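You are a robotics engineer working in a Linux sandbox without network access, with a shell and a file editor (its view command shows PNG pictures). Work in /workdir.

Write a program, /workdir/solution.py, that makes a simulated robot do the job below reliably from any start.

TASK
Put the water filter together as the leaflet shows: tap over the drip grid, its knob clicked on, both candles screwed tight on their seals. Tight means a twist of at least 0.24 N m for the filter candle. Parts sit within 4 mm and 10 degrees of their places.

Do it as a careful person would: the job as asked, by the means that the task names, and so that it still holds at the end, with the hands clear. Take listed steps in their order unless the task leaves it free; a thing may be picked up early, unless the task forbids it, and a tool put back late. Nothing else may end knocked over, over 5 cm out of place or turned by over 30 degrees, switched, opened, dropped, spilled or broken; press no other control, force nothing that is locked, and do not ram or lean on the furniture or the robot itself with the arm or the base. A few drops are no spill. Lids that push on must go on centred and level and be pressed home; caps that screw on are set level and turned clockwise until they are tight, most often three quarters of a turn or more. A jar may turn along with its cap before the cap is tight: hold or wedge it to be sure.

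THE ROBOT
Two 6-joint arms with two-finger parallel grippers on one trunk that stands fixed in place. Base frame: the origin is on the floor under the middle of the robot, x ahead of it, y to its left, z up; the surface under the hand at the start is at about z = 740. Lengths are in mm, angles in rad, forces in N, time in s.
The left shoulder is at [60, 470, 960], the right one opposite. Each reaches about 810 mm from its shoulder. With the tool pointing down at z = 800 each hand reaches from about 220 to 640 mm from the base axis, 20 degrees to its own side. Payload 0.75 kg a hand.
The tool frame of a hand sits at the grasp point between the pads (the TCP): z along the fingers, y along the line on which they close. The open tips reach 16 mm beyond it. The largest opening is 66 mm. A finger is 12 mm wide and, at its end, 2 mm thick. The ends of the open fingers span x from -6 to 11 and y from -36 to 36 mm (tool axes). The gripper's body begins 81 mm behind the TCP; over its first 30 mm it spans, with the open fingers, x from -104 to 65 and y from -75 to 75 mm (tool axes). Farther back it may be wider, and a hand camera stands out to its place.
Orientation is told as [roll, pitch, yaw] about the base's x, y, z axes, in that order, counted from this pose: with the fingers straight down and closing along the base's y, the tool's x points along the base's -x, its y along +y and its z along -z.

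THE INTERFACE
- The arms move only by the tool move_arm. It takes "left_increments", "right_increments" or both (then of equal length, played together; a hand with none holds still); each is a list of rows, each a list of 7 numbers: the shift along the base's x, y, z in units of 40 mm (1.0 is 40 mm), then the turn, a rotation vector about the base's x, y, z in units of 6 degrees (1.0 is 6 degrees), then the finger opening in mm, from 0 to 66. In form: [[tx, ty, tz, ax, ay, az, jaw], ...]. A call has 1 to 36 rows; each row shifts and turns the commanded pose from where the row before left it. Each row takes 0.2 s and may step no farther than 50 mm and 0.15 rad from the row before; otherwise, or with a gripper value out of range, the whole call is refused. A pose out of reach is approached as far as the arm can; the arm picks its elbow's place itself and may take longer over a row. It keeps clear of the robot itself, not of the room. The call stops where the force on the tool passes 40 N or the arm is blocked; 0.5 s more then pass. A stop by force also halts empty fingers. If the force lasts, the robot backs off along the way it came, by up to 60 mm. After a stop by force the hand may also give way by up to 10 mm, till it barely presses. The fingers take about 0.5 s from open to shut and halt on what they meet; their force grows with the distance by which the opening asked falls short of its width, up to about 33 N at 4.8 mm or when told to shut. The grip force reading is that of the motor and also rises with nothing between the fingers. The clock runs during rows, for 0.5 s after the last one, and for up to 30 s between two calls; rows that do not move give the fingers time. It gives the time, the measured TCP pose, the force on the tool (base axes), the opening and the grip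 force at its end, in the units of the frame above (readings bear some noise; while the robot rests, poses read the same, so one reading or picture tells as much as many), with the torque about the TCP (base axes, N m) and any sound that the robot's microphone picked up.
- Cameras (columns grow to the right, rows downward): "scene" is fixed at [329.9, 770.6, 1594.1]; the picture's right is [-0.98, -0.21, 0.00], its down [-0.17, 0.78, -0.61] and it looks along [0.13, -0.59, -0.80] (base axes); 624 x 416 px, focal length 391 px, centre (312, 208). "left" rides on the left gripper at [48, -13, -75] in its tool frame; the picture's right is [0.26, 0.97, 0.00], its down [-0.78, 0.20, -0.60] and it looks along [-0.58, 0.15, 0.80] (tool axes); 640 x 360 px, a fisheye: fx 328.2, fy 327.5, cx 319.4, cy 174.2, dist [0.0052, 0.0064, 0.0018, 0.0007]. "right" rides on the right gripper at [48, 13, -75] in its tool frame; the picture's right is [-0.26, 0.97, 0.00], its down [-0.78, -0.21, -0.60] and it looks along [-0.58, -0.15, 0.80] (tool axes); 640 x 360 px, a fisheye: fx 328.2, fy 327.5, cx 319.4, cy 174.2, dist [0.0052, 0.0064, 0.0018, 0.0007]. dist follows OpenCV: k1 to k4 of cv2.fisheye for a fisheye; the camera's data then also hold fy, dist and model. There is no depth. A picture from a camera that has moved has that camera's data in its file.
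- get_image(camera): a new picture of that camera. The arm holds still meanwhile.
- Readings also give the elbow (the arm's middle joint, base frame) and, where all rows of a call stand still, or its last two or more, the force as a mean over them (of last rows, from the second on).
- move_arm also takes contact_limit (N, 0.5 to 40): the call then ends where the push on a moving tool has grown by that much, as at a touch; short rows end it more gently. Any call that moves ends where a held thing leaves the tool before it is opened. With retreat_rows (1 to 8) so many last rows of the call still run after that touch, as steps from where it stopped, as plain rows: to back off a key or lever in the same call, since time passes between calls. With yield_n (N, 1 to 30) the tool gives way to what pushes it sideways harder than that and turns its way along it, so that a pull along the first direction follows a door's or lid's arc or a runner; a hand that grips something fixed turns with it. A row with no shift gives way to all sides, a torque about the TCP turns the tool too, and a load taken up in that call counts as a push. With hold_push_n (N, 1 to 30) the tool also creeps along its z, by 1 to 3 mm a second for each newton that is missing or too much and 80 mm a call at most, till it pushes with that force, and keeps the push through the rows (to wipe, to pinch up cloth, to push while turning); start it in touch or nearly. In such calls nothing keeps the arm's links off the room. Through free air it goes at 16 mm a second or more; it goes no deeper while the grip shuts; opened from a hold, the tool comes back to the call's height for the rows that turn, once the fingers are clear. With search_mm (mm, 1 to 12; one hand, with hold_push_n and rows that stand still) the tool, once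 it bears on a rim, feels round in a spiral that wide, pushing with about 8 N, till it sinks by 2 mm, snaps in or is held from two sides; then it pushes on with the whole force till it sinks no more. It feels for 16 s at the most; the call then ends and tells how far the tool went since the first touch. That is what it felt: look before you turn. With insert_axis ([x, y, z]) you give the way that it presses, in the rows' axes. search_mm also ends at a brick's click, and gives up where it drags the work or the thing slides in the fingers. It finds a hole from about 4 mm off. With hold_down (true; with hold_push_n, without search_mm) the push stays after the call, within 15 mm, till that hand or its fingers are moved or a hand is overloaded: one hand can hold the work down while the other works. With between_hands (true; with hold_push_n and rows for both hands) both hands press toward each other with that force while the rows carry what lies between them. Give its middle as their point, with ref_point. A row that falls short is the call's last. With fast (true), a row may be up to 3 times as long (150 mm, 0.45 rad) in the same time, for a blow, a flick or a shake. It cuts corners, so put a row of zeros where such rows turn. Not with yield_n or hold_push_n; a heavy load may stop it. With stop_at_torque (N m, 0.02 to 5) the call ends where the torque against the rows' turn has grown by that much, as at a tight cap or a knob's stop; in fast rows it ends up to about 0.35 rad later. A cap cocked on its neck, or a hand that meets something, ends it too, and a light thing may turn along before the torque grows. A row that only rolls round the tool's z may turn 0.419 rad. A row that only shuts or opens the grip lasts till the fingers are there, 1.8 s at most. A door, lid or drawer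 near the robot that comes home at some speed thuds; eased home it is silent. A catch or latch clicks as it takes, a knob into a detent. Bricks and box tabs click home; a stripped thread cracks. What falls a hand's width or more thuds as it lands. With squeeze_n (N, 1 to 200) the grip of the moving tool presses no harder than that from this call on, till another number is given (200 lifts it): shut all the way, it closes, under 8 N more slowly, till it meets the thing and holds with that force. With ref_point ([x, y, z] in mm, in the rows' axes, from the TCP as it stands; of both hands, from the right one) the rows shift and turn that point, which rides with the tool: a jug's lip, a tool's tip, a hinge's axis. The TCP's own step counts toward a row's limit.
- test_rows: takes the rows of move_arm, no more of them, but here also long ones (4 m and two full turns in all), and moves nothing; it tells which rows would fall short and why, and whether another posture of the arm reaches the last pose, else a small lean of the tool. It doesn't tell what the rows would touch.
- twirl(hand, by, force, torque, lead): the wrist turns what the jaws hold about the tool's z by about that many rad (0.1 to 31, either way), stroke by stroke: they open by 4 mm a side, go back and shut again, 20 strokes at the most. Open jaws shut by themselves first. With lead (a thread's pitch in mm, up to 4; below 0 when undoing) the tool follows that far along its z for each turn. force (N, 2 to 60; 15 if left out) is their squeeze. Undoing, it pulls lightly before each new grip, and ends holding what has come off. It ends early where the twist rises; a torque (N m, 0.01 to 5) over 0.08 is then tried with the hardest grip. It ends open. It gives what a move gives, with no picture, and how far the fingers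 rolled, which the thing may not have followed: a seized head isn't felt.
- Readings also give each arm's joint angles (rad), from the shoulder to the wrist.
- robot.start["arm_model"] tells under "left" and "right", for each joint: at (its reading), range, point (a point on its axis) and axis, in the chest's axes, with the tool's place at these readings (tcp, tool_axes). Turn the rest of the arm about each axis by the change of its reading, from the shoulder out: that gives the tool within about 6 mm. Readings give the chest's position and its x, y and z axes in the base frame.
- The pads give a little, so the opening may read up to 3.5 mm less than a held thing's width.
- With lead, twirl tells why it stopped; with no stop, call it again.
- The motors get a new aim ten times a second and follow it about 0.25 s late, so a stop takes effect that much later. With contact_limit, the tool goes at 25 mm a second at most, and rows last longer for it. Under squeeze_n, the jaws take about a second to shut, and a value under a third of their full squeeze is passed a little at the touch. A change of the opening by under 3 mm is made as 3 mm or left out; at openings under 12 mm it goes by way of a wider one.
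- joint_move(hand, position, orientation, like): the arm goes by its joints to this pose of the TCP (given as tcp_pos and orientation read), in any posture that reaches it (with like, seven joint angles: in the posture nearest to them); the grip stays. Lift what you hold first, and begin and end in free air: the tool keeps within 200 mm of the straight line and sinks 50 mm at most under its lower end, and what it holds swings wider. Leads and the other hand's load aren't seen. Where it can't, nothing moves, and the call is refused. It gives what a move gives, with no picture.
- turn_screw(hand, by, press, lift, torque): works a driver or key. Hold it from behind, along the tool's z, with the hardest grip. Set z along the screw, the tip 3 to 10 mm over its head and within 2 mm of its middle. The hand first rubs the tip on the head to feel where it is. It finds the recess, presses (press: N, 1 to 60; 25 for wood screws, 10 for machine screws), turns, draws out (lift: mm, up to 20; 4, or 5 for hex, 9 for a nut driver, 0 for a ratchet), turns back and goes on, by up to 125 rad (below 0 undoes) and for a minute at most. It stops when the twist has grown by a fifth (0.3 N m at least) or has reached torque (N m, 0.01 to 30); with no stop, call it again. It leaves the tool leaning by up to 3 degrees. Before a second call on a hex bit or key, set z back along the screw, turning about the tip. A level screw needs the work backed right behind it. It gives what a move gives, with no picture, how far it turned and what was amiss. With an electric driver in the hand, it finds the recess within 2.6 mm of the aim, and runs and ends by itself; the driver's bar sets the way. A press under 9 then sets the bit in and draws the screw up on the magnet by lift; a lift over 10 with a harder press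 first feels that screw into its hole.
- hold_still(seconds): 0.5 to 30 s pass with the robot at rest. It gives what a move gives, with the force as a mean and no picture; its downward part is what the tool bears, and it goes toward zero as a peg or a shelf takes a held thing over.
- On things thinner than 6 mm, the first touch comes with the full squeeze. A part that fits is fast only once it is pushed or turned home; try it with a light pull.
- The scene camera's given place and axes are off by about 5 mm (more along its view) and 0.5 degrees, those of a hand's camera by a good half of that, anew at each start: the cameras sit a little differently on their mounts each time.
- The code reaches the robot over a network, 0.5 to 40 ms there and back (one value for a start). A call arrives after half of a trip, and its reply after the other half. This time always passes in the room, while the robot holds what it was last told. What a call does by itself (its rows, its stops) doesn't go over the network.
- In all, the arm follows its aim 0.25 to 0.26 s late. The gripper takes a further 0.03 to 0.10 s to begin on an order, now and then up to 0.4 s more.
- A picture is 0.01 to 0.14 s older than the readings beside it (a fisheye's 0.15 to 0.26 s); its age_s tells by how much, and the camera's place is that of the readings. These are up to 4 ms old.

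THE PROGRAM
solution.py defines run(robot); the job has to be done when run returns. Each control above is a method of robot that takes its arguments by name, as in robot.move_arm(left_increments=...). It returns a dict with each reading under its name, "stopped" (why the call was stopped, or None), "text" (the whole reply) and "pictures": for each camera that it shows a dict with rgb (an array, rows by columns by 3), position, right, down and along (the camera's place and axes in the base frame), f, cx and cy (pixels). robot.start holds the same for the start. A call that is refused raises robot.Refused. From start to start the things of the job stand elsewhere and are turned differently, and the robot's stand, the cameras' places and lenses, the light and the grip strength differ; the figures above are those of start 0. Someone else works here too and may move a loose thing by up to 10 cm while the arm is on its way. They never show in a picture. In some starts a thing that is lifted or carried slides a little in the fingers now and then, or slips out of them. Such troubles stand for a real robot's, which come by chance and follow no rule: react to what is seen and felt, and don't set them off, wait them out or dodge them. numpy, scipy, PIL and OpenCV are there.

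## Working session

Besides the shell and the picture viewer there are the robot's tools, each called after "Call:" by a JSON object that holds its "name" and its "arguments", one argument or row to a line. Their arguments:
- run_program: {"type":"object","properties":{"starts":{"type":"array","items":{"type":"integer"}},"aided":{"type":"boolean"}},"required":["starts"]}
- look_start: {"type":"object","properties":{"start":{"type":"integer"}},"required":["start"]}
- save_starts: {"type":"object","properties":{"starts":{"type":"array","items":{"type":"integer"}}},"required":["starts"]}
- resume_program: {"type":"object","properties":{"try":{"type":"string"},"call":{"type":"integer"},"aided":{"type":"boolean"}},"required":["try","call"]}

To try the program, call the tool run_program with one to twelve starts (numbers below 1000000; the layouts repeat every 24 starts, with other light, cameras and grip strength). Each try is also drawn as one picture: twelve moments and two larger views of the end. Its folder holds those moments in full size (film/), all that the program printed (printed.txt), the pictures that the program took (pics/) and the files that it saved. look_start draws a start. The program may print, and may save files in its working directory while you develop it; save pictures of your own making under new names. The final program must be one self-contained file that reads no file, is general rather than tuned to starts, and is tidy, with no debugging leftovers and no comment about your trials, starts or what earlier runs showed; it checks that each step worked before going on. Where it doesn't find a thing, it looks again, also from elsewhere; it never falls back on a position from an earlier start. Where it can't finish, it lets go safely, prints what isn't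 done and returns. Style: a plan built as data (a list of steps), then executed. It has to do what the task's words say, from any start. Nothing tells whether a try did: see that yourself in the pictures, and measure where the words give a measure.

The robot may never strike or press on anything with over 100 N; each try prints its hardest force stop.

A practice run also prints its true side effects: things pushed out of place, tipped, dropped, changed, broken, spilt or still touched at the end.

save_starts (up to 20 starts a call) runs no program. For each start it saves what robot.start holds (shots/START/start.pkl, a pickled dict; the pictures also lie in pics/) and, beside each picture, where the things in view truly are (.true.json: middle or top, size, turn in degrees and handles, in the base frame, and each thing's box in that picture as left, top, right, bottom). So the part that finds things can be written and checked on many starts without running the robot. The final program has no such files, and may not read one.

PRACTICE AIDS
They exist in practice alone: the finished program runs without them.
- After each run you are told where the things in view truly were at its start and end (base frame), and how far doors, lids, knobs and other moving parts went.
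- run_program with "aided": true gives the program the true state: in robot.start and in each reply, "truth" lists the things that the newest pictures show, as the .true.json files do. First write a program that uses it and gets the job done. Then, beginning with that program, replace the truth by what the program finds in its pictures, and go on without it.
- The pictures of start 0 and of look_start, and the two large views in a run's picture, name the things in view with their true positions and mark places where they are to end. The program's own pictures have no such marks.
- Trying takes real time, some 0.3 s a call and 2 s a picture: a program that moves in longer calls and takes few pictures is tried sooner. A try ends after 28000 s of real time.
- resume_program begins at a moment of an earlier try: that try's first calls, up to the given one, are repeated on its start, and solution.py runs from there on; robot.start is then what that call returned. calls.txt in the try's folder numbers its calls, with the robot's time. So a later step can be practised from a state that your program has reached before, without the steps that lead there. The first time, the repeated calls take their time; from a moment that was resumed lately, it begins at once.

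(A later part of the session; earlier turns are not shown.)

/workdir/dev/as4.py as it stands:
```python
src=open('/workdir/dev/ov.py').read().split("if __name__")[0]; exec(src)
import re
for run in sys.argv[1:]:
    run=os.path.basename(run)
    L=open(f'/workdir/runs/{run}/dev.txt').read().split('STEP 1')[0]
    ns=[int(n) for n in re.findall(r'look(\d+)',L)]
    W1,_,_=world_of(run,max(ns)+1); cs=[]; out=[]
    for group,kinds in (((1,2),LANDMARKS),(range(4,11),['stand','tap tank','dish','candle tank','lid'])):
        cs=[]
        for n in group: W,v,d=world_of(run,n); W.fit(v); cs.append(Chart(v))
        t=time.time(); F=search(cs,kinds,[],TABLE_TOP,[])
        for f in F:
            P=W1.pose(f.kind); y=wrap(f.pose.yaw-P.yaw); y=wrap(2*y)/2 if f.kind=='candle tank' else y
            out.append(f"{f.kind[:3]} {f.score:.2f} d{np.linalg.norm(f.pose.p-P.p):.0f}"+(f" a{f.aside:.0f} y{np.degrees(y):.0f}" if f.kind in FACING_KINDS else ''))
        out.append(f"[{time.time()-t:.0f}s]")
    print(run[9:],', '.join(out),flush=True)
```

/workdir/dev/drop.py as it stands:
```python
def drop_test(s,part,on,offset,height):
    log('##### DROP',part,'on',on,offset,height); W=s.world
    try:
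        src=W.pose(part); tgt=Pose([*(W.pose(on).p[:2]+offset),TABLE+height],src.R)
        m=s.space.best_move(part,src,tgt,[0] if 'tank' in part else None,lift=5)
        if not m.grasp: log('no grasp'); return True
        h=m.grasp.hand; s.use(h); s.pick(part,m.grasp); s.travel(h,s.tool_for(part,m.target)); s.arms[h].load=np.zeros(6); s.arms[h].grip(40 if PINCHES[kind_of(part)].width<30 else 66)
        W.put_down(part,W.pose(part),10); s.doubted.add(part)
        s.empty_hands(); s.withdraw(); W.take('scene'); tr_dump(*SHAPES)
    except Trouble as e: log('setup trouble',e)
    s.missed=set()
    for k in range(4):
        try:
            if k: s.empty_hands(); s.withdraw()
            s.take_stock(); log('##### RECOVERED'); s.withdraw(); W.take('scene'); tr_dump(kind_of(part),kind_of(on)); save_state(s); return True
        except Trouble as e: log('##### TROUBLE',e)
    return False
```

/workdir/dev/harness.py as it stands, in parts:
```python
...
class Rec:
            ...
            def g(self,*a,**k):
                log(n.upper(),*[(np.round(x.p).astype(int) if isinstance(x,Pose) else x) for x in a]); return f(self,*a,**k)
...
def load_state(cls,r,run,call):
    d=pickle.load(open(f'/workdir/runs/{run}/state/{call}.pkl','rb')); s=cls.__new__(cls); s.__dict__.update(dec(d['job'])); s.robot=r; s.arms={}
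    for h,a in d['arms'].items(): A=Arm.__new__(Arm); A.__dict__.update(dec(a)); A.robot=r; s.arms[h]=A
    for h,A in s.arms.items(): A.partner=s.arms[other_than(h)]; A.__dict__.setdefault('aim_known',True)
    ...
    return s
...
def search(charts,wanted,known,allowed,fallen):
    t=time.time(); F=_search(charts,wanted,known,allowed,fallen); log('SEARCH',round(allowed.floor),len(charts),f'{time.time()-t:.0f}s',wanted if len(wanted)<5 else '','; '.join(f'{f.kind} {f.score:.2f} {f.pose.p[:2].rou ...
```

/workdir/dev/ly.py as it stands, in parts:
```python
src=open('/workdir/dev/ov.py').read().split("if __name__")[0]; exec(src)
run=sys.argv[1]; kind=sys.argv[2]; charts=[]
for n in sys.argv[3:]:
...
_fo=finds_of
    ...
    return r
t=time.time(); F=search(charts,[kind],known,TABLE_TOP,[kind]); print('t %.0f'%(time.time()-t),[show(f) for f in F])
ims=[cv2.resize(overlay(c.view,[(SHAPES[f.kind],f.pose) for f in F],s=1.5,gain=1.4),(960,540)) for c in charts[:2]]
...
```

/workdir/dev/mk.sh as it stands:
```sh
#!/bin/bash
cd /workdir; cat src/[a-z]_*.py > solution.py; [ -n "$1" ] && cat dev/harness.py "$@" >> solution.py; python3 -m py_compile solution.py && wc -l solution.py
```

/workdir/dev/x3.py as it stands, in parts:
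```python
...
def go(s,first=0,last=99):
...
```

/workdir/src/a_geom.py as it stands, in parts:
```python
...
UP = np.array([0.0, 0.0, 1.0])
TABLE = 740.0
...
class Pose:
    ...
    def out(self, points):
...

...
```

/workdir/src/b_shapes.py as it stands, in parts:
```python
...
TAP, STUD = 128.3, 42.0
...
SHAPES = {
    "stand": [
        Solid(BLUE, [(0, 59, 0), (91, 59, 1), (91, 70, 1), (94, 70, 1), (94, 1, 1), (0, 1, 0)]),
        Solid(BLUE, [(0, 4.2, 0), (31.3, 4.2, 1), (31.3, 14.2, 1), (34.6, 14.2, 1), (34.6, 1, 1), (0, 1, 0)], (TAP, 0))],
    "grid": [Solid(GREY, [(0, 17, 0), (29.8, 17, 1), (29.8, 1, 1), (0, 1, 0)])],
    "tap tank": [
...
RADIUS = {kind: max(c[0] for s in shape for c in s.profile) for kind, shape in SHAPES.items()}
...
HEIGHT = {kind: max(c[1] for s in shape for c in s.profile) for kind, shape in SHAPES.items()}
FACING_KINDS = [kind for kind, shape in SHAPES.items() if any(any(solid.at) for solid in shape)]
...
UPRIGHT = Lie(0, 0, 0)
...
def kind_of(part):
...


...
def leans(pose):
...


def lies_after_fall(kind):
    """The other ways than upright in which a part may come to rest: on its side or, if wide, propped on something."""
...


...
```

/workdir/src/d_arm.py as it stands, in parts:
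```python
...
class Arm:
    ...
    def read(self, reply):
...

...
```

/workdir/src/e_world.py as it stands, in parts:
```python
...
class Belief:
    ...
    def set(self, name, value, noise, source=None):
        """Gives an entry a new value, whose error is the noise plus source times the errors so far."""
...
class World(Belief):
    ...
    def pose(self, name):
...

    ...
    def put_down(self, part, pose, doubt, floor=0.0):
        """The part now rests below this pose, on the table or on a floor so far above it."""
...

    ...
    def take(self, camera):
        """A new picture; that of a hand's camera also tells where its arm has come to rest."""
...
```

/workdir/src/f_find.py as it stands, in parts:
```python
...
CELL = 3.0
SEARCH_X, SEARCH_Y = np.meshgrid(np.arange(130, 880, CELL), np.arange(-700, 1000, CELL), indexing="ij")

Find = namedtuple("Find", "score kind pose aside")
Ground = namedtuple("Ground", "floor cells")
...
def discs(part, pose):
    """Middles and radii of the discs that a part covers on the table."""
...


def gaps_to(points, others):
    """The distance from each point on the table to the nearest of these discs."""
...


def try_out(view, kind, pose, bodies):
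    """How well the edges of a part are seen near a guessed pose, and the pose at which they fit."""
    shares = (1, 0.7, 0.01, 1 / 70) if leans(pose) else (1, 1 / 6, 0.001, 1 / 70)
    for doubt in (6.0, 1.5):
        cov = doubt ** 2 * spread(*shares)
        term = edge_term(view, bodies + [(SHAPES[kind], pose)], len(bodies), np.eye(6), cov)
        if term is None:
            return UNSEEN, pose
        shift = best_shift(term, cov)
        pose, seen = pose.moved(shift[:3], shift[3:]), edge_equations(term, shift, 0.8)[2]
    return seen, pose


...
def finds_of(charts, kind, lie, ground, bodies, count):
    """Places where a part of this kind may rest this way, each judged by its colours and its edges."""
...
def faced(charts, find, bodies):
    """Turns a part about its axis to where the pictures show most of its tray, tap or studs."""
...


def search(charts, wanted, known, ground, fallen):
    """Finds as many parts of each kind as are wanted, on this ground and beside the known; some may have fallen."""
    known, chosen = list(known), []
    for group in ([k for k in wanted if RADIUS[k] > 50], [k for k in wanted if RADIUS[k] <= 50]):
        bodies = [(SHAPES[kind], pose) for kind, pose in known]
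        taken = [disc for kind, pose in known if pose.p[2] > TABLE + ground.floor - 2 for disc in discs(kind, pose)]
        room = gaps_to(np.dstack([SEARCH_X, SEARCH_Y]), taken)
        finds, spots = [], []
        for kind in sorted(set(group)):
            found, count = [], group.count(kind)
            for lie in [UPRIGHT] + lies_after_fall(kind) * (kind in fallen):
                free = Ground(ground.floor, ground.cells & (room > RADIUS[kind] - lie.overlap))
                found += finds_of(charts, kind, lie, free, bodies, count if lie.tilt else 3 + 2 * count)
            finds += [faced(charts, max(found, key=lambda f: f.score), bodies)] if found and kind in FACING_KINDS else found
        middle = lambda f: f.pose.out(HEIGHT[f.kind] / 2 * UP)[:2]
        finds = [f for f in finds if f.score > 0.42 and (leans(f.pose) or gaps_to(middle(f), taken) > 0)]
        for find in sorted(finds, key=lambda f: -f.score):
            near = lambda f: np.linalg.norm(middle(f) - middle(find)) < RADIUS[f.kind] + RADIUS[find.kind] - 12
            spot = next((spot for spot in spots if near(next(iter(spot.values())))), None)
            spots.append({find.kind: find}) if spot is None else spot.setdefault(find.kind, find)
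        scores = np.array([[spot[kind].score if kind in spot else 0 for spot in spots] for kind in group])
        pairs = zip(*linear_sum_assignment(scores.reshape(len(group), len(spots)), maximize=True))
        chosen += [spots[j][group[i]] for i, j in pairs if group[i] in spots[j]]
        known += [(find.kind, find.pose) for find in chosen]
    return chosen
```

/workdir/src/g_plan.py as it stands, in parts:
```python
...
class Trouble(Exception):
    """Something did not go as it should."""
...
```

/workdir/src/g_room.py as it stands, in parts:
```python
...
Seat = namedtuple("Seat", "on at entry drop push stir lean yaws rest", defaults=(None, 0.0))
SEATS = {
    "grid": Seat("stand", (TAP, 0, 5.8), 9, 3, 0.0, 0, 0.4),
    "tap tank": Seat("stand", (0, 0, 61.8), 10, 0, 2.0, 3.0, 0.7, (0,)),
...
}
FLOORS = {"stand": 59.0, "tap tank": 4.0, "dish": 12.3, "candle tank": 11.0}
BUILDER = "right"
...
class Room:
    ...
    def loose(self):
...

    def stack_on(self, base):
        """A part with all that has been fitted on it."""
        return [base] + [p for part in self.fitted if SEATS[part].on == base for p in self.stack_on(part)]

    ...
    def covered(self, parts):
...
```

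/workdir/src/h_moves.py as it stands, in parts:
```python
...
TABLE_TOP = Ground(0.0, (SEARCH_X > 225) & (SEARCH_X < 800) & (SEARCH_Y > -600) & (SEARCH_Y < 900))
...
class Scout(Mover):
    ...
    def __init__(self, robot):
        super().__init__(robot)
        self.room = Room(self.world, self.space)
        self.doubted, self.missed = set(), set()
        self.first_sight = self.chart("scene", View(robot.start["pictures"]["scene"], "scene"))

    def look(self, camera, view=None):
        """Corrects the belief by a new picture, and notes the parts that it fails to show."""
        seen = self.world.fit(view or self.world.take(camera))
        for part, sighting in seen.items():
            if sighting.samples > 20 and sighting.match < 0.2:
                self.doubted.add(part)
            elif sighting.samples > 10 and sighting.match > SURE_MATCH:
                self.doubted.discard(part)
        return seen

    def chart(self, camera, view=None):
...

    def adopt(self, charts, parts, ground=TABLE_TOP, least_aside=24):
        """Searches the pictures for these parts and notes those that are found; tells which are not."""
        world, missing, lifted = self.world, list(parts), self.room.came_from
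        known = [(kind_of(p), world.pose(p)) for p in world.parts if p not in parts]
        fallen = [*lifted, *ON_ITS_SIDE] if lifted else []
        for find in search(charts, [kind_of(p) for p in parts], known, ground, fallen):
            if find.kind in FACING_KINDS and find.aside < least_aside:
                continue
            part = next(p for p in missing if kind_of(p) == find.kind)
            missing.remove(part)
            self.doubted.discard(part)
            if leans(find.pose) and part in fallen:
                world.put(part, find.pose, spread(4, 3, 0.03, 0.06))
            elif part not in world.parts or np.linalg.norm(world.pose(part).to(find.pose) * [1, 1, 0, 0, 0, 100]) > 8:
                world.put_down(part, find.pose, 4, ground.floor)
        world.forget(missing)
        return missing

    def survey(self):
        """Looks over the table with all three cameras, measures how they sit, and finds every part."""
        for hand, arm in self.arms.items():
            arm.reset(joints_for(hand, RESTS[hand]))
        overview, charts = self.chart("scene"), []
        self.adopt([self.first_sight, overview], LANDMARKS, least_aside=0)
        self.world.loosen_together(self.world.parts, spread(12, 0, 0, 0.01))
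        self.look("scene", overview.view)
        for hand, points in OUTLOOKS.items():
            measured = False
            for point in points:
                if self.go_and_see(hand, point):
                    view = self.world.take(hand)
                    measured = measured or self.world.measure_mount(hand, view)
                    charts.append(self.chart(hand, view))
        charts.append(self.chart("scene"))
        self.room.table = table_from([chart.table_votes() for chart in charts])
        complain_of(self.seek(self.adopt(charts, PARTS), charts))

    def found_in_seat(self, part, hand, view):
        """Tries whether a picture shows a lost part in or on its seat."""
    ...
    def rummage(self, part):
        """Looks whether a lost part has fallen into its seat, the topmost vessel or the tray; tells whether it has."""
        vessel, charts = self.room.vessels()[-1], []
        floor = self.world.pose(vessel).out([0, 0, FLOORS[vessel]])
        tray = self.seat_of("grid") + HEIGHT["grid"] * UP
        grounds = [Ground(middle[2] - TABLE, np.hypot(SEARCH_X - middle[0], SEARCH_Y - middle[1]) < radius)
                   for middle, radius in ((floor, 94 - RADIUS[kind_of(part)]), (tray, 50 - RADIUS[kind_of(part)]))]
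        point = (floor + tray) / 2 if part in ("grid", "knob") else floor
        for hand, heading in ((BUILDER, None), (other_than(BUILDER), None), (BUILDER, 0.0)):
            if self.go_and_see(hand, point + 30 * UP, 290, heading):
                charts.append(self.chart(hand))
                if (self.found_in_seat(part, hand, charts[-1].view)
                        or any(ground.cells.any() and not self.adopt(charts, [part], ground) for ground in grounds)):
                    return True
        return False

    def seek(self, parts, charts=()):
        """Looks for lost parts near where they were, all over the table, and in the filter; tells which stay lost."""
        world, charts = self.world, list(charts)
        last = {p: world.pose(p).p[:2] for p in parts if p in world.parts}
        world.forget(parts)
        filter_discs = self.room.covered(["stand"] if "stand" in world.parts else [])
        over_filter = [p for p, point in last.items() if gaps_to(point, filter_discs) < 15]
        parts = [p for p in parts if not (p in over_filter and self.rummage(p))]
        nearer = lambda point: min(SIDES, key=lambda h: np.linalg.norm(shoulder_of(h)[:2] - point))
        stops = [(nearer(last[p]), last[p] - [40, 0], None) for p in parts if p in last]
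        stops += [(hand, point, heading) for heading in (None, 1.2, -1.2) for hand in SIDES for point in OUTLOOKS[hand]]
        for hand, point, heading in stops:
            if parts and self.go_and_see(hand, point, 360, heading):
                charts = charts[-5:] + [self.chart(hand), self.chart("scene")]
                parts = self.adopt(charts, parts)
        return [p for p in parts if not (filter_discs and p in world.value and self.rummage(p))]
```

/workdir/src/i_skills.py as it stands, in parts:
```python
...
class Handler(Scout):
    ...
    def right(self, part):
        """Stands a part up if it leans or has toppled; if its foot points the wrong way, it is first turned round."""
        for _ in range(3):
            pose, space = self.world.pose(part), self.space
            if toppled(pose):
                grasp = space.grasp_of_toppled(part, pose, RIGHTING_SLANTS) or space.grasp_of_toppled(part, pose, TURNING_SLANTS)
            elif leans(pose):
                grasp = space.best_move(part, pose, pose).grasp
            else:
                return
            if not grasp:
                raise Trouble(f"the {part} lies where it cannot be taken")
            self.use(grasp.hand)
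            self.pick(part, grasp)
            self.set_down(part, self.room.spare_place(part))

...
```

```bash
cd /workdir; python - <<'E'
import re
def sub(f,a,b):
    s=open(f).read(); assert s.count(a)==1,(f,a,s.count(a)); open(f,'w').write(s.replace(a,b))
f='src/f_find.py'
s=open(f).read()
i=s.index('def search(')
s=s[:i]+'''def middle_of(find):
    return find.pose.out(HEIGHT[find.kind] / 2 * UP)[:2]


def finds_on(charts, kind, count, ground, known, fallen):
    """Places on this ground, beside the known parts, where a part of this kind is to be seen."""
    bodies = [(SHAPES[other], pose) for other, pose in known]
    taken = [disc for other, pose in known if pose.p[2] > TABLE + ground.floor - 2 for disc in discs(other, pose)]
    room, finds = gaps_to(CELLS, taken), []
    for lie in [UPRIGHT] + lies_after_fall(kind) * fallen:
        free = Ground(ground.floor, ground.cells & (room > RADIUS[kind] - lie.overlap))
        finds += finds_of(charts, kind, lie, free, bodies, count if lie.tilt else 3 + 2 * count)
    if finds and kind in FACING_KINDS:
        finds = [faced(charts, max(finds, key=lambda f: f.score), bodies)]
    return [f._replace(floor=ground.floor) for f in finds
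            if f.score > 0.42 and (leans(f.pose) or gaps_to(middle_of(f), taken) > 0)]


def search(charts, wanted, known, grounds, fallen):
    """Finds as many parts of each kind as are wanted: wide ones on the first of the grounds, small ones on any."""
    known, chosen = list(known), []
    for wide in (True, False):
        group, spots = [kind for kind in wanted if (RADIUS[kind] > 50) == wide], []
        finds = [find for kind, ground in product(sorted(set(group)), grounds[:1] if wide else grounds)
                 for find in finds_on(charts, kind, group.count(kind), ground, known, kind in fallen)]
        for find in sorted(finds, key=lambda f: -f.score):
            near = lambda f: np.linalg.norm(middle_of(f) - middle_of(find)) < RADIUS[f.kind] + RADIUS[find.kind] - 12
            spot = next((spot for spot in spots if near(next(iter(spot.values())))), None)
            spots.append({find.kind: find}) if spot is None else spot.setdefault(find.kind, find)
        scores = np.array([[spot[kind].score if kind in spot else 0 for spot in spots] for kind in group])
        pairs = zip(*linear_sum_assignment(scores.reshape(len(group), len(spots)), maximize=True))
        chosen += [spots[j][group[i]] for i, j in pairs if group[i] in spots[j]]
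        known += [(find.kind, find.pose) for find in chosen]
    return chosen
'''
open(f,'w').write(s)
sub(f,'Find = namedtuple("Find", "score kind pose aside")','Find = namedtuple("Find", "score kind pose aside floor", defaults=(0.0,))')
sub(f,'''np.arange(-700, 1000, CELL), indexing="ij")
''','''np.arange(-700, 1000, CELL), indexing="ij")
CELLS = np.dstack([SEARCH_X, SEARCH_Y])
''')
sub(f,'''def try_out(''','''def round_ground(middle, radius):
    return Ground(middle[2] - TABLE, gaps_to(CELLS, [(middle[:2], radius)]) < 0)


def try_out(''')
f='src/h_moves.py'
sub(f,'self.doubted, self.missed = set(), set()','self.doubted, self.missed, self.empty_places = set(), set(), []')
sub(f,'def adopt(self, charts, parts, ground=TABLE_TOP, least_aside=24):','def adopt(self, charts, parts, grounds=(TABLE_TOP,), least_aside=24):')
sub(f,'for p in parts], known, ground, fallen):','for p in parts], known, grounds, fallen):')
sub(f,'world.put_down(part, find.pose, 4, ground.floor)','world.put_down(part, find.pose, 4, find.floor)')
sub(f,'''        grounds = [Ground(middle[2] - TABLE, np.hypot(SEARCH_X - middle[0], SEARCH_Y - middle[1]) < radius)
                   for middle, radius in ((floor, 94 - RADIUS[kind_of(part)]), (tray, 50 - RADIUS[kind_of(part)]))]
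''','''        grounds = [round_ground(middle, radius - RADIUS[kind_of(part)]) for middle, radius in ((floor, 94), (tray, 50))]
''')
sub(f,'''                if (self.found_in_seat(part, hand, charts[-1].view)
                        or any(ground.cells.any() and not self.adopt(charts, [part], ground) for ground in grounds)):
''','''                if self.found_in_seat(part, hand, charts[-1].view) or not self.adopt(charts, [part], grounds):
''')
sub(f,'floor = self.world.pose(vessel).out([0, 0, FLOORS[vessel]])','floor = self.room.floor_of(vessel)')
sub(f,'''    def seek(self, parts, charts=()):''','''    def grounds_for(self, parts):
        """The table and, if one of these parts may have fallen, the floors of the loose vessels and the lid's top.

        Places at which a close look has twice found nothing are left out.
        """
        grounds = [Ground(0.0, TABLE_TOP.cells & (SEARCH_X > self.room.table.front - 10))]
        if any(part in self.room.came_from for part in parts):
            grounds += [round_ground(self.room.floor_of(part), 88) for part in self.room.bearers()]
        empty = [(a, 12) for a, b in combinations(self.empty_places, 2) if np.linalg.norm(a - b) < 8]
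        return [Ground(floor, cells & (gaps_to(CELLS, empty) > 0)) for floor, cells in grounds]

    def seek(self, parts, charts=()):''')
sub(f,'parts = self.adopt(charts, parts)\n','parts = self.adopt(charts, parts, self.grounds_for(parts))\n')
f='src/g_room.py'
sub(f,'"candle tank": 11.0}','"candle tank": 11.0, "lid": 17.0}')
sub(f,'''    def stack_on(self, base):''','''    def floor_of(self, vessel):
        return self.world.pose(vessel).out(FLOORS[vessel] * UP)

    def bearers(self):
        """The loose parts on or in which a small one may come to lie."""
        return [part for part in self.loose() if part in FLOORS and part in self.world.parts]

    def is_borne(self, part):
        place = self.world.pose(part).p
        return part not in FLOORS and place[2] > TABLE + 3 and gaps_to(place[:2], self.covered(self.bearers())) < 0

    def stack_on(self, base):''')
sub(f,'"grid": Seat("stand", (TAP, 0, 5.8), 9, 3, 0.0, 0, 0.4)','"grid": Seat("stand", (TAP, 0, 5.8), 9, 3, 0.0, 2.0, 0.4)')
f='src/i_skills.py'
sub(f,'''        view = self.world.take(hand)
        for doubt in (3, 7):''','''        view, place = self.world.take(hand), self.world.pose(part).p[:2]
        for doubt in (3, 7):''')
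sub(f,'''        self.doubted.add(part)
        raise Trouble(f"the {part} is not where it was")

    def miss_nothing''','''        self.doubted.add(part)
        self.empty_places.append(place)
        raise Trouble(f"the {part} is not where it was")

    def miss_nothing''')
sub(f,'''"""Stands a part up if it leans or has toppled; if its foot points the wrong way, it is first turned round."""''',
'''"""Stands a part on the table if it leans, has toppled or lies on another.

        If its foot points the wrong way, it is first turned round.
        """''')
sub(f,'elif leans(pose):','elif leans(pose) or self.room.is_borne(part):')
sub('dev/harness.py','round(allowed.floor)','[round(g.floor) for g in allowed]')
sub('dev/as4.py','[],TABLE_TOP,[]','[],[TABLE_TOP],[]')
sub('dev/ly.py','known,TABLE_TOP,[kind]','known,[TABLE_TOP],[kind]')
E
head -20 src/a_geom.py; grep -n "def save_state" -B2 -A32 dev/harness.py | cut -c1-260; grep -n "=== STATE" runs/041_start3007/dev.txt runs/041_start3001/dev.txt | head -30;  sed -n 128,175p runs/041_start3007/dev.txt | cut -c1-200
```

```text
"""Assembles the gravity water filter in the order of its leaflet, with two arms and three cameras."""
from collections import namedtuple
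from itertools import product

import cv2
import numpy as np
from scipy.linalg import block_diag
from scipy.optimize import linear_sum_assignment
from scipy.spatial import cKDTree
from scipy.spatial.transform import Rotation

UP = np.array([0.0, 0.0, 1.0])
TABLE = 740.0


# ---------------------------------------------------------------- poses

def turn(w):
    return Rotation.from_rotvec(w).as_matrix()

66-    return v
67-SKIP=('first_sight','robot','arms','world','space','room','partner')
68:def save_state(s,tag=''):
69-    os.makedirs('state',exist_ok=True); f=lambda o:enc({k:v for k,v in o.__dict__.items() if k not in SKIP})
70-    pickle.dump(dict(job=f(s),world=f(s.world),arms={h:f(a) for h,a in s.arms.items()},nf=NF[0],room={k:(tuple(v) if k=='table' else v) for k,v in f(s.room).items()}),open(f'state/{Rec.n}.pkl','wb')); log('=== STATE',Rec.n,tag)
71-def load_state(cls,r,run,call):
72-    d=pickle.load(open(f'/workdir/runs/{run}/state/{call}.pkl','rb')); s=cls.__new__(cls); s.__dict__.update(dec(d['job'])); s.robot=r; s.arms={}
73-    for h,a in d['arms'].items(): A=Arm.__new__(Arm); A.__dict__.update(dec(a)); A.robot=r; s.arms[h]=A
74-    for h,A in s.arms.items(): A.partner=s.arms[other_than(h)]; A.__dict__.setdefault('aim_known',True)
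75-    W=World.__new__(World); W.__dict__.update(dec(d['world'])); W.robot=r; W.arms=s.arms; s.world=W; s.space=Space(W); s.room=Room(W,s.space); s.room.__dict__.update(dec(d['room'])); s.room.table=Table(*s.room.table); Rec.n=call; NF[0]=d['nf']
76-    return s
77-def tr_dump(*kinds):
78-    for t in Rec.truth or []:
79-        if NAMES.get(t['name']) in kinds: log('   TRUE',t['name'],t['centre'],t['yaw'],t['tilt'],t['foot_top_z'])
80-
81-_search=search
82-def search(charts,wanted,known,allowed,fallen):
83-    t=time.time(); F=_search(charts,wanted,known,allowed,fallen); log('SEARCH',[round(g.floor) for g in allowed],len(charts),f'{time.time()-t:.0f}s',wanted if len(wanted)<5 else '','; '.join(f'{f.kind} {f.score:.2f} {f.pose.p[:2].round()} {f.pose.yaw:.2f} a
runs/041_start3007/dev.txt:22: 371 #18 === STATE 18 before step 1
runs/041_start3007/dev.txt:57: 445 #41 === STATE 41 before step 2
runs/041_start3007/dev.txt:207: 859 #191 === STATE 191 before step 3
runs/041_start3007/dev.txt:276: 976 #237 === STATE 237 before step 4
runs/041_start3007/dev.txt:282: 985 #240 === STATE 240 before step 5
runs/041_start3007/dev.txt:321:1077 #274 === STATE 274 before step 6
runs/041_start3007/dev.txt:335:1116 #288 === STATE 288 before step 7
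runs/041_start3007/dev.txt:368:1169 #311 === STATE 311 before step 8
runs/041_start3007/dev.txt:404:1241 #337 === STATE 337 before step 9
runs/041_start3007/dev.txt:439:1305 #362 === STATE 362 before step 10
runs/041_start3007/dev.txt:475:1367 #387 === STATE 387 before step 11
runs/041_start3001/dev.txt:22: 372 #18 === STATE 18 before step 1
runs/041_start3001/dev.txt:135: 576 #102 === STATE 102 before step 2
runs/041_start3001/dev.txt:280:1017 #253 === STATE 253 before step 3
runs/041_start3001/dev.txt:314:1068 #275 === STATE 275 before step 4
runs/041_start3001/dev.txt:321:1081 #280 === STATE 280 before step 5
runs/041_start3001/dev.txt:360:1174 #314 === STATE 314 before step 6
runs/041_start3001/dev.txt:374:1211 #328 === STATE 328 before step 7
runs/041_start3001/dev.txt:407:1265 #349 === STATE 349 before step 8
runs/041_start3001/dev.txt:439:1331 #371 === STATE 371 before step 9
runs/041_start3001/dev.txt:470:1385 #391 === STATE 391 before step 10
runs/041_start3001/dev.txt:505:1455 #415 === STATE 415 before step 11
runs/041_start3001/dev.txt:540:1522 #439 === STATE 439 before step 12
runs/041_start3001/dev.txt:576:1582 #464 === STATE 464 before step 13
runs/041_start3001/dev.txt:607:1630 #483 === STATE 483 before step 14
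runs/041_start3001/dev.txt:655:1770 #536 === STATE 536 before step 15
runs/041_start3001/dev.txt:690:1822 #559 === STATE 559 before step 16
runs/041_start3001/dev.txt:737:1966 #611 === STATE 611 before step 17
runs/041_start3001/dev.txt:750:1997 #622 === STATE 622 before step 18
runs/041_start3001/dev.txt:783:2061 #644 === STATE 644 before step 19
 648 #117   look42 right [ 0.3 -0.1 -0.4] [-0. -2.  0.] candle 2:90/0.70 m0.5 e0.6,1.5,0.1
 653 #117 PICK seal 1 Grasp(hand='right', bearing=5.235987755982989, side=1, lean=-0.13)
 658 #118   mv r 28 [370 -59 790] err [ 0.2 -0.7  1.8] [ 0 -6  4 -3  0  3] F [-1 -2 -2] w 52.0  
 661 #119   look43 right [-0.6  0.3 -0.1] [-1.  1.  1.] seal 1:129/0.77 m0.4 e-0.2,1.2,-0.0; stand:65/0.71/a41 m0.0 e-1.0,1.1,0.3 y-0.2; grid:24/0.81 m0.0 e-1.2,1.3,-0.4
 663 #120   look44 s [ 0.  -0.   0.1] [0. 0. 0.] stand:119/0.61/a14 m0.0 e-1.0,1.1,0.3 y-0.2; grid:12/0.68 m0.0 e-1.2,1.3,-0.5
 664 #121   mv r 4 [371 -61 769] err [ 0.4 -0.1  0.2] [-1  0 -1  0  1  0] F [-1 -1 -2] w 52.0  
 665 #122   mv r 3 [371 -61 757] err [ 0.2 -0.6 -0.8] [ 0  2 -2 -3  2  2] F [ 5  6 -1] w 52.0  
 669 #124   mv r 4 [372 -61 779] err [-0.2  0.1 -0.2] [ 0  1  0  1  0 -2] F [-2 -4 -2] w 31.5  
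 672 #125   look45 right [-0.2  0.2  0.1] [ 0. -0.  1.] seal 1*:134/0.74 m0.8 e-0.5,1.7,-1.0; stand:20/0.61/a10 m0.0 e-1.0,1.1,0.3 y-0.2
 672 #125 SET_DOWN seal 1 [ 367 -487  740]
 679 #126    TEXT move_arm stopped in row 26 (right hand): the held thing left the tool; the commanded pose is now the measured one
 679 #126   mv r 33 [ 368 -488  776] err [13.2 14.4 52.8] [  46 -116  -73    9  186   15] F [2 1 0] w 15.0  stopped in row 26 (right hand): the held thing left the tool; the comm
 679 #126 PRINT Trouble in 'draw the stand within reach of both hands': the right hand was stopped in row 26 (right hand): the held thing left the tool; the commanded pose is now the measured one
 679 #126 EMPTY_HANDS
 685 #130   mv r 9 [ 382 -473  899] err [-0.8 -0.2 -0.9] [-1  1  3  1 -1  0] F [ 0 -1 -2] w 10.0  
 687 #132   mv r 9 [ 328 -471 1010] err [-0.9 -0.2  0.4] [-3 -4  2  3  1 -8] F [-2  2 -1] w 10.0  
 692 #134   look46 s [ 0.  -0.   0.1] [0. 0. 0.] stand:119/0.61/a14 m0.0 e-1.0,1.1,0.3 y-0.2; seal 1:18/0.16 m0.0 e-28.6,-42.1,-13.5 t0.0/7; grid:12/0.65 m0.0 e-1.2,1.4,-0.5
 692 #134 SEEK ['seal 1']
 692 #134    TRUE rubber seal [372.0, 53.0, 744.0] 79.0 0 [740.0, 749.0]
 692 #134    TRUE rubber seal [408.0, -431.0, 758.0] 64.0 7 [752.0, 765.0]
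 695 #135   mv r 8 [ 244 -447  992] err [-0.8 -0.1  1.2] [-2 -7  0  2  2 -2] F [-1 -2 -3] w 66.0  
 697 #136   look47 right [ 0.3  0.1 -0.1] [0. 0. 0.] 
 700 #137   look48 s [ 0. -0.  0.] [ 0.  0. -0.] stand:119/0.61/a14 m0.0 e-1.0,1.2,0.2 y-0.2; grid:12/0.65 m0.0 e-1.2,1.4,-0.5
 701 #137 SEARCH 0 2 1s ['seal'] 
 703 #138   mv r 8 [ 328 -471 1010] err [ 1.4  0.5 -1.4] [ 1  7 -1  1 -4 -3] F [4 0 2] w 66.0  
 708 #140   mv l 17 [248 294 995] err [-1.  -0.3  1. ] [ 3 -5  1  1  1  2] F [-2  2 -3] w 66.0  
 711 #141   look49 left [-0.1 -0.3 -0.3] [ 1.  1. -1.] stand:241/0.65/a36 m0.0 e-1.0,1.1,0.2 y-0.2; tap tank:41/0.39 m0.0 e-1.3,1.7,0.0 y-0.0; grid:30/0.75 m0.1 e-1.1,1.4,-0.5
 713 #142   look50 s [-0.  -0.   0.1] [0. 0. 0.] stand:119/0.61/a14 m0.0 e-1.0,1.1,0.2 y-0.2; grid:12/0.65 m0.0 e-1.1,1.4,-0.5
 715 #142 SEARCH 0 4 2s ['seal'] 
 719 #143   mv l 12 [490 397 997] err [-0.  1.  1.] [-2  0 -3 -1  4  3] F [-3  1 -1] w 66.0  
 722 #144   look51 left [-0.4 -0.2  0.5] [ 1. -1. -1.] stand:91/0.64/a42 m0.0 e-1.0,1.1,0.2 y-0.2; grid:30/0.71 m0.1 e-1.0,1.4,-0.5
 724 #145   look52 s [ 0.  0. -0.] [-0.  0.  0.] stand:35/0.59/a14 m0.0 e-1.0,1.1,0.2 y-0.3; grid:12/0.65 m0.0 e-1.0,1.4,-0.5
 728 #145 SEARCH 0 6 4s ['seal'] 
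 731 #146   mv l 13 [246 506 995] err [ 0.1 -0.1  0.5] [ 4 -3  0 -3 -1  4] F [-2 -1  0] w 66.0  
 733 #147   look53 left [0.3 0.  0.7] [ 0. -4.  0.] 
 735 #148   look54 s [ 0. -0.  0.] [ 0.  0. -0.] stand:113/0.61/a10 m0.0 e-1.0,1.1,0.2 y-0.3; grid:9/0.79 m0.0 e-1.1,1.4,-0.5
 738 #148 SEARCH 0 7 2s ['seal'] 
 741 #149   mv l 11 [ 210  700 1009] err [ 0.1  2.2 -2.6] [ -3  11  -2  -1  -5 -11] F [ 3  6 -1] w 66.0  
 744 #151   mv r 16 [269 -84 993] err [1.6 0.5 1.2] [-4  4 -9  3  6 -3] F [3 3 1] w 66.0  
 747 #152   look55 right [-0.4 -0.4  0.8] [2. 1. 0.] stand:173/0.63/a35 m0.0 e-1.0,1.2,0.3 y-0.3; tap tank:58/0.35/a22 m0.0 e-1.4,1.8,0.1 y-0.1; grid:31/0.76 m0.1 e-1.0,1.5,-0.5
 749 #153   look56 s [ 0. -0.  0.] [ 0.  0. -0.] stand:119/0.62/a15 m0.0 e-1.0,1.2,0.3 y-0.3; grid:12/0.68 m0.0 e-1.0,1.5,-0.5
 751 #153 SEARCH 0 7 2s ['seal'] 
 755 #154   mv r 12 [ 476 -193  992] err [-0.6 -0.2  1. ] [ 1 -4  3 -2  0  2] F [-8 -6 -5] w 66.0  
 759 #155   look57 right [ 0.6 -0.4 -0.4] [-1. -0. -1.] stand:117/0.63/a19 m0.0 e-1.0,1.2,0.3 y-0.3; grid:11/0.70 m0.0 e-1.0,1.5,-0.5
 762 #156   look58 s [-0. -0.  0.] [ 0.  0. -0.] stand:119/0.61/a14 m0.0 e-1.0,1.2,0.2 y-0.3; grid:12/0.65 m0.0 e-1.0,1.5,-0.5
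 764 #156 SEARCH 0 7 2s ['seal'] seal 0.45 [ 411. -453.] -0.00 a0 tilt 0.00
 773 #157   mv r 14 [ 328 -470 1010] err [-0.2  1.  -0.4] [ 3  1  1  1  0 -2] F [ 4 -1  2] w 66.0  
 774 #158 PICK seal 2 Grasp(hand='left', bearing=3.665191429188092, side=1, lean=0)
```

```bash
cd /workdir; sed -i 's/from itertools import product/from itertools import combinations, product/' src/a_geom.py
sed -i "s/s.robot=r; s.arms={}/s.robot=r; s.arms={}; s.__dict__.setdefault('empty_places',[])/" dev/harness.py
grep -n "^def go" -A16 dev/*.py | cut -c1-220
cat > dev/r.py <<'E'
def run(robot):
    if robot.start['clock']>1000:
        s=load_state(Job,Rec(robot),'041_start3007',387); go(s,11,11)
    else:
        s=load_state(Job,Rec(robot),'041_start3001',18); go(s,1,1)
E
dev/mk.sh dev/x3.py dev/drop.py dev/r.py
```

```text
dev/x3.py:23:def go(s,first=0,last=99):
dev/x3.py-24-    try:
dev/x3.py-25-        for k,step in list(enumerate(PLAN))[first:last]:
dev/x3.py-26-            log('STEP',k,step.text,'clock',Rec.last['clock'] if Rec.n and hasattr(Rec,'last') and 'clock' in Rec.last else '')
dev/x3.py-27-            if s.carry_out(step): s.stand_down(); print('Not done from',step.text); break
dev/x3.py-28-            save_state(s,f'before step {k+1}')
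dev/x3.py-29-            if k==0: log('table',s.room.table)
dev/x3.py-30-        s.world.take('scene'); tr_dump(*SHAPES)
dev/x3.py-31-    except Exception: log(traceback.format_exc()); _print('CRASH')
2501 solution.py
```

Call:
{"name": "resume_program", "arguments": {
  "try": "041_start3007",
  "call": 387,
  "aided": true
}}

```text
start 3007: the program ran to its end; ended at 868 s after 1 calls; force stops 0; side effects: none; picture: runs/042_start3007/film.png
truly, at the start (base frame, mm): filter stand middle [585.0, 80.0, 776.0], turned -92.0 degrees; drip grid middle [375.0, 216.0, 749.0], turned 83.0 degrees; tap tank middle [654.0, 339.0, 799.0], turned -91.0 degrees; stone cage middle [487.0, 239.0, 774.0], turned 96.0 degrees; middle dish middle [418.0, 444.0, 756.0], turned 89.0 degrees; carbon cartridge middle [645.0, 489.0, 765.0], turned 89.0 degrees; candle tank middle [669.0, -167.0, 788.0], turned -88.0 degrees; filter lid middle [435.0, -291.0, 762.0], turned 105.0 degrees; rubber seal middle [372.0, 53.0, 744.0], turned 79.0 degrees; rubber seal middle [369.0, -66.0, 744.0], turned 73.0 degrees; tap knob middle [349.0, 302.0, 749.0], turned 83.0 degrees; filter candle middle [484.0, -74.0, 776.0], turned 96.0 degrees; filter candle middle [642.0, -311.0, 776.0], turned 91.0 degrees
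truly, at the end (base frame, mm): filter stand middle [346.0, -131.0, 776.0], turned -93.0 degrees; drip grid middle [252.0, -126.0, 755.0], turned 78.0 degrees; tap tank middle [355.0, -132.0, 861.0], turned -92.0 degrees; stone cage middle [381.0, -134.0, 848.0], turned 84.0 degrees; middle dish middle [381.0, -134.0, 928.0], turned -62.0 degrees; carbon cartridge middle [381.0, -134.0, 909.0], turned 67.0 degrees; candle tank middle [381.0, -135.0, 983.0], turned -93.0 degrees; filter lid middle [437.0, -357.0, 762.0], turned 105.0 degrees; rubber seal middle [322.0, 82.0, 744.0], turned 78.0 degrees; rubber seal middle [408.0, -431.0, 758.0], turned 64.0 degrees; tap knob middle [253.0, -128.0, 859.0], turned 146.0 degrees; filter candle middle [556.0, -256.0, 776.0], turned 96.0 degrees; filter candle middle [642.0, -311.0, 776.0], turned 91.0 degrees
```

Call:
{"name": "resume_program", "arguments": {
  "try": "041_start3001",
  "call": 18,
  "aided": true
}}

```text
start 3001: the program ran to its end; ended at 41 s after 1 calls; force stops 0; side effects: none; picture: runs/043_start3001/film.png
truly, at the start (base frame, mm): filter stand middle [590.0, 81.0, 776.0], turned -102.0 degrees; drip grid middle [378.0, 78.0, 749.0], turned 99.0 degrees; tap tank middle [661.0, 337.0, 799.0], turned -90.0 degrees; stone cage middle [466.0, 295.0, 774.0], turned 76.0 degrees; middle dish middle [425.0, 451.0, 756.0], turned 100.0 degrees; carbon cartridge middle [652.0, 508.0, 765.0], turned 91.0 degrees; candle tank middle [662.0, -147.0, 788.0], turned -92.0 degrees; filter lid middle [411.0, -269.0, 762.0], turned 95.0 degrees; rubber seal middle [348.0, -5.0, 744.0], turned 79.0 degrees; rubber seal middle [405.0, -94.0, 744.0], turned 98.0 degrees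; tap knob middle [394.0, 232.0, 749.0], turned 60.0 degrees; filter candle middle [495.0, -107.0, 776.0], turned 76.0 degrees; filter candle middle [628.0, -295.0, 776.0], turned 90.0 degrees
truly, at the end (base frame, mm): filter stand middle [590.0, 81.0, 776.0], turned -102.0 degrees; drip grid middle [378.0, 78.0, 749.0], turned 99.0 degrees; tap tank middle [661.0, 337.0, 799.0], turned -90.0 degrees; stone cage middle [466.0, 295.0, 774.0], turned 76.0 degrees; middle dish middle [425.0, 451.0, 756.0], turned 100.0 degrees; carbon cartridge middle [652.0, 508.0, 765.0], turned 91.0 degrees; candle tank middle [662.0, -147.0, 788.0], turned -92.0 degrees; filter lid middle [411.0, -269.0, 762.0], turned 95.0 degrees; rubber seal middle [348.0, -5.0, 744.0], turned 79.0 degrees; rubber seal middle [405.0, -94.0, 744.0], turned 98.0 degrees; tap knob middle [394.0, 232.0, 749.0], turned 60.0 degrees; filter candle middle [495.0, -107.0, 776.0], turned 76.0 degrees; filter candle middle [628.0, -295.0, 776.0], turned 90.0 degrees
```

```bash
cd /workdir; cat > dev/r.py <<'E'
def run(robot):
    if robot.start['clock']>500:
        s=load_state(Job,Rec(robot),'041_start3007',387); go(s,11,12)
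    else:
        s=load_state(Job,Rec(robot),'041_start3001',18); go(s,1,2)
E
dev/mk.sh dev/x3.py dev/drop.py dev/r.py
```

```text
2501 solution.py
```

Call:
{"name": "resume_program", "arguments": {
  "try": "041_start3007",
  "call": 387,
  "aided": true
}}

```text
start 3007: the program ran to its end; ended at 994 s after 56 calls; force stops 0; side effects: none; picture: runs/044_start3007/film.png
truly, at the start (base frame, mm): filter stand middle [585.0, 80.0, 776.0], turned -92.0 degrees; drip grid middle [375.0, 216.0, 749.0], turned 83.0 degrees; tap tank middle [654.0, 339.0, 799.0], turned -91.0 degrees; stone cage middle [487.0, 239.0, 774.0], turned 96.0 degrees; middle dish middle [418.0, 444.0, 756.0], turned 89.0 degrees; carbon cartridge middle [645.0, 489.0, 765.0], turned 89.0 degrees; candle tank middle [669.0, -167.0, 788.0], turned -88.0 degrees; filter lid middle [435.0, -291.0, 762.0], turned 105.0 degrees; rubber seal middle [372.0, 53.0, 744.0], turned 79.0 degrees; rubber seal middle [369.0, -66.0, 744.0], turned 73.0 degrees; tap knob middle [349.0, 302.0, 749.0], turned 83.0 degrees; filter candle middle [484.0, -74.0, 776.0], turned 96.0 degrees; filter candle middle [642.0, -311.0, 776.0], turned 91.0 degrees
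truly, at the end (base frame, mm): filter stand middle [346.0, -131.0, 776.0], turned -93.0 degrees; drip grid middle [252.0, -126.0, 755.0], turned 78.0 degrees; tap tank middle [355.0, -132.0, 861.0], turned -92.0 degrees; stone cage middle [381.0, -134.0, 848.0], turned 84.0 degrees; middle dish middle [381.0, -134.0, 928.0], turned -62.0 degrees; carbon cartridge middle [381.0, -134.0, 909.0], turned 67.0 degrees; candle tank middle [381.0, -135.0, 983.0], turned -93.0 degrees; filter lid middle [437.0, -356.0, 762.0], turned 105.0 degrees; rubber seal middle [322.0, 82.0, 744.0], turned 78.0 degrees; rubber seal middle [383.0, -93.0, 951.0], turned 79.0 degrees; tap knob middle [253.0, -128.0, 859.0], turned 146.0 degrees; filter candle middle [556.0, -256.0, 776.0], turned 96.0 degrees; filter candle middle [642.0, -311.0, 776.0], turned 91.0 degrees
Trouble in 'put a seal on the first stud': the seal 1 is not where it was
```

Call:
{"name": "resume_program", "arguments": {
  "try": "041_start3001",
  "call": 18,
  "aided": true
}}

```text
start 3001: the program ran to its end; ended at 84 s after 22 calls; force stops 0; side effects: none; picture: runs/045_start3001/film.png
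truly, at the start (base frame, mm): filter stand middle [590.0, 81.0, 776.0], turned -102.0 degrees; drip grid middle [378.0, 78.0, 749.0], turned 99.0 degrees; tap tank middle [661.0, 337.0, 799.0], turned -90.0 degrees; stone cage middle [466.0, 295.0, 774.0], turned 76.0 degrees; middle dish middle [425.0, 451.0, 756.0], turned 100.0 degrees; carbon cartridge middle [652.0, 508.0, 765.0], turned 91.0 degrees; candle tank middle [662.0, -147.0, 788.0], turned -92.0 degrees; filter lid middle [411.0, -269.0, 762.0], turned 95.0 degrees; rubber seal middle [348.0, -5.0, 744.0], turned 79.0 degrees; rubber seal middle [405.0, -94.0, 744.0], turned 98.0 degrees; tap knob middle [394.0, 232.0, 749.0], turned 60.0 degrees; filter candle middle [495.0, -107.0, 776.0], turned 76.0 degrees; filter candle middle [628.0, -295.0, 776.0], turned 90.0 degrees
truly, at the end (base frame, mm): filter stand middle [590.0, 80.0, 776.0], turned -101.0 degrees; drip grid middle [498.0, 100.0, 755.0], turned 114.0 degrees; tap tank middle [661.0, 337.0, 799.0], turned -90.0 degrees; stone cage middle [466.0, 295.0, 774.0], turned 76.0 degrees; middle dish middle [425.0, 451.0, 756.0], turned 100.0 degrees; carbon cartridge middle [652.0, 508.0, 765.0], turned 91.0 degrees; candle tank middle [662.0, -147.0, 788.0], turned -92.0 degrees; filter lid middle [411.0, -269.0, 762.0], turned 95.0 degrees; rubber seal middle [348.0, -5.0, 744.0], turned 79.0 degrees; rubber seal middle [405.0, -94.0, 744.0], turned 98.0 degrees; tap knob middle [394.0, 232.0, 749.0], turned 60.0 degrees; filter candle middle [495.0, -107.0, 776.0], turned 76.0 degrees; filter candle middle [628.0, -295.0, 776.0], turned 90.0 degrees; filter leaflet middle [893.0, 133.0, 873.0], turned -90.0 degrees
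```

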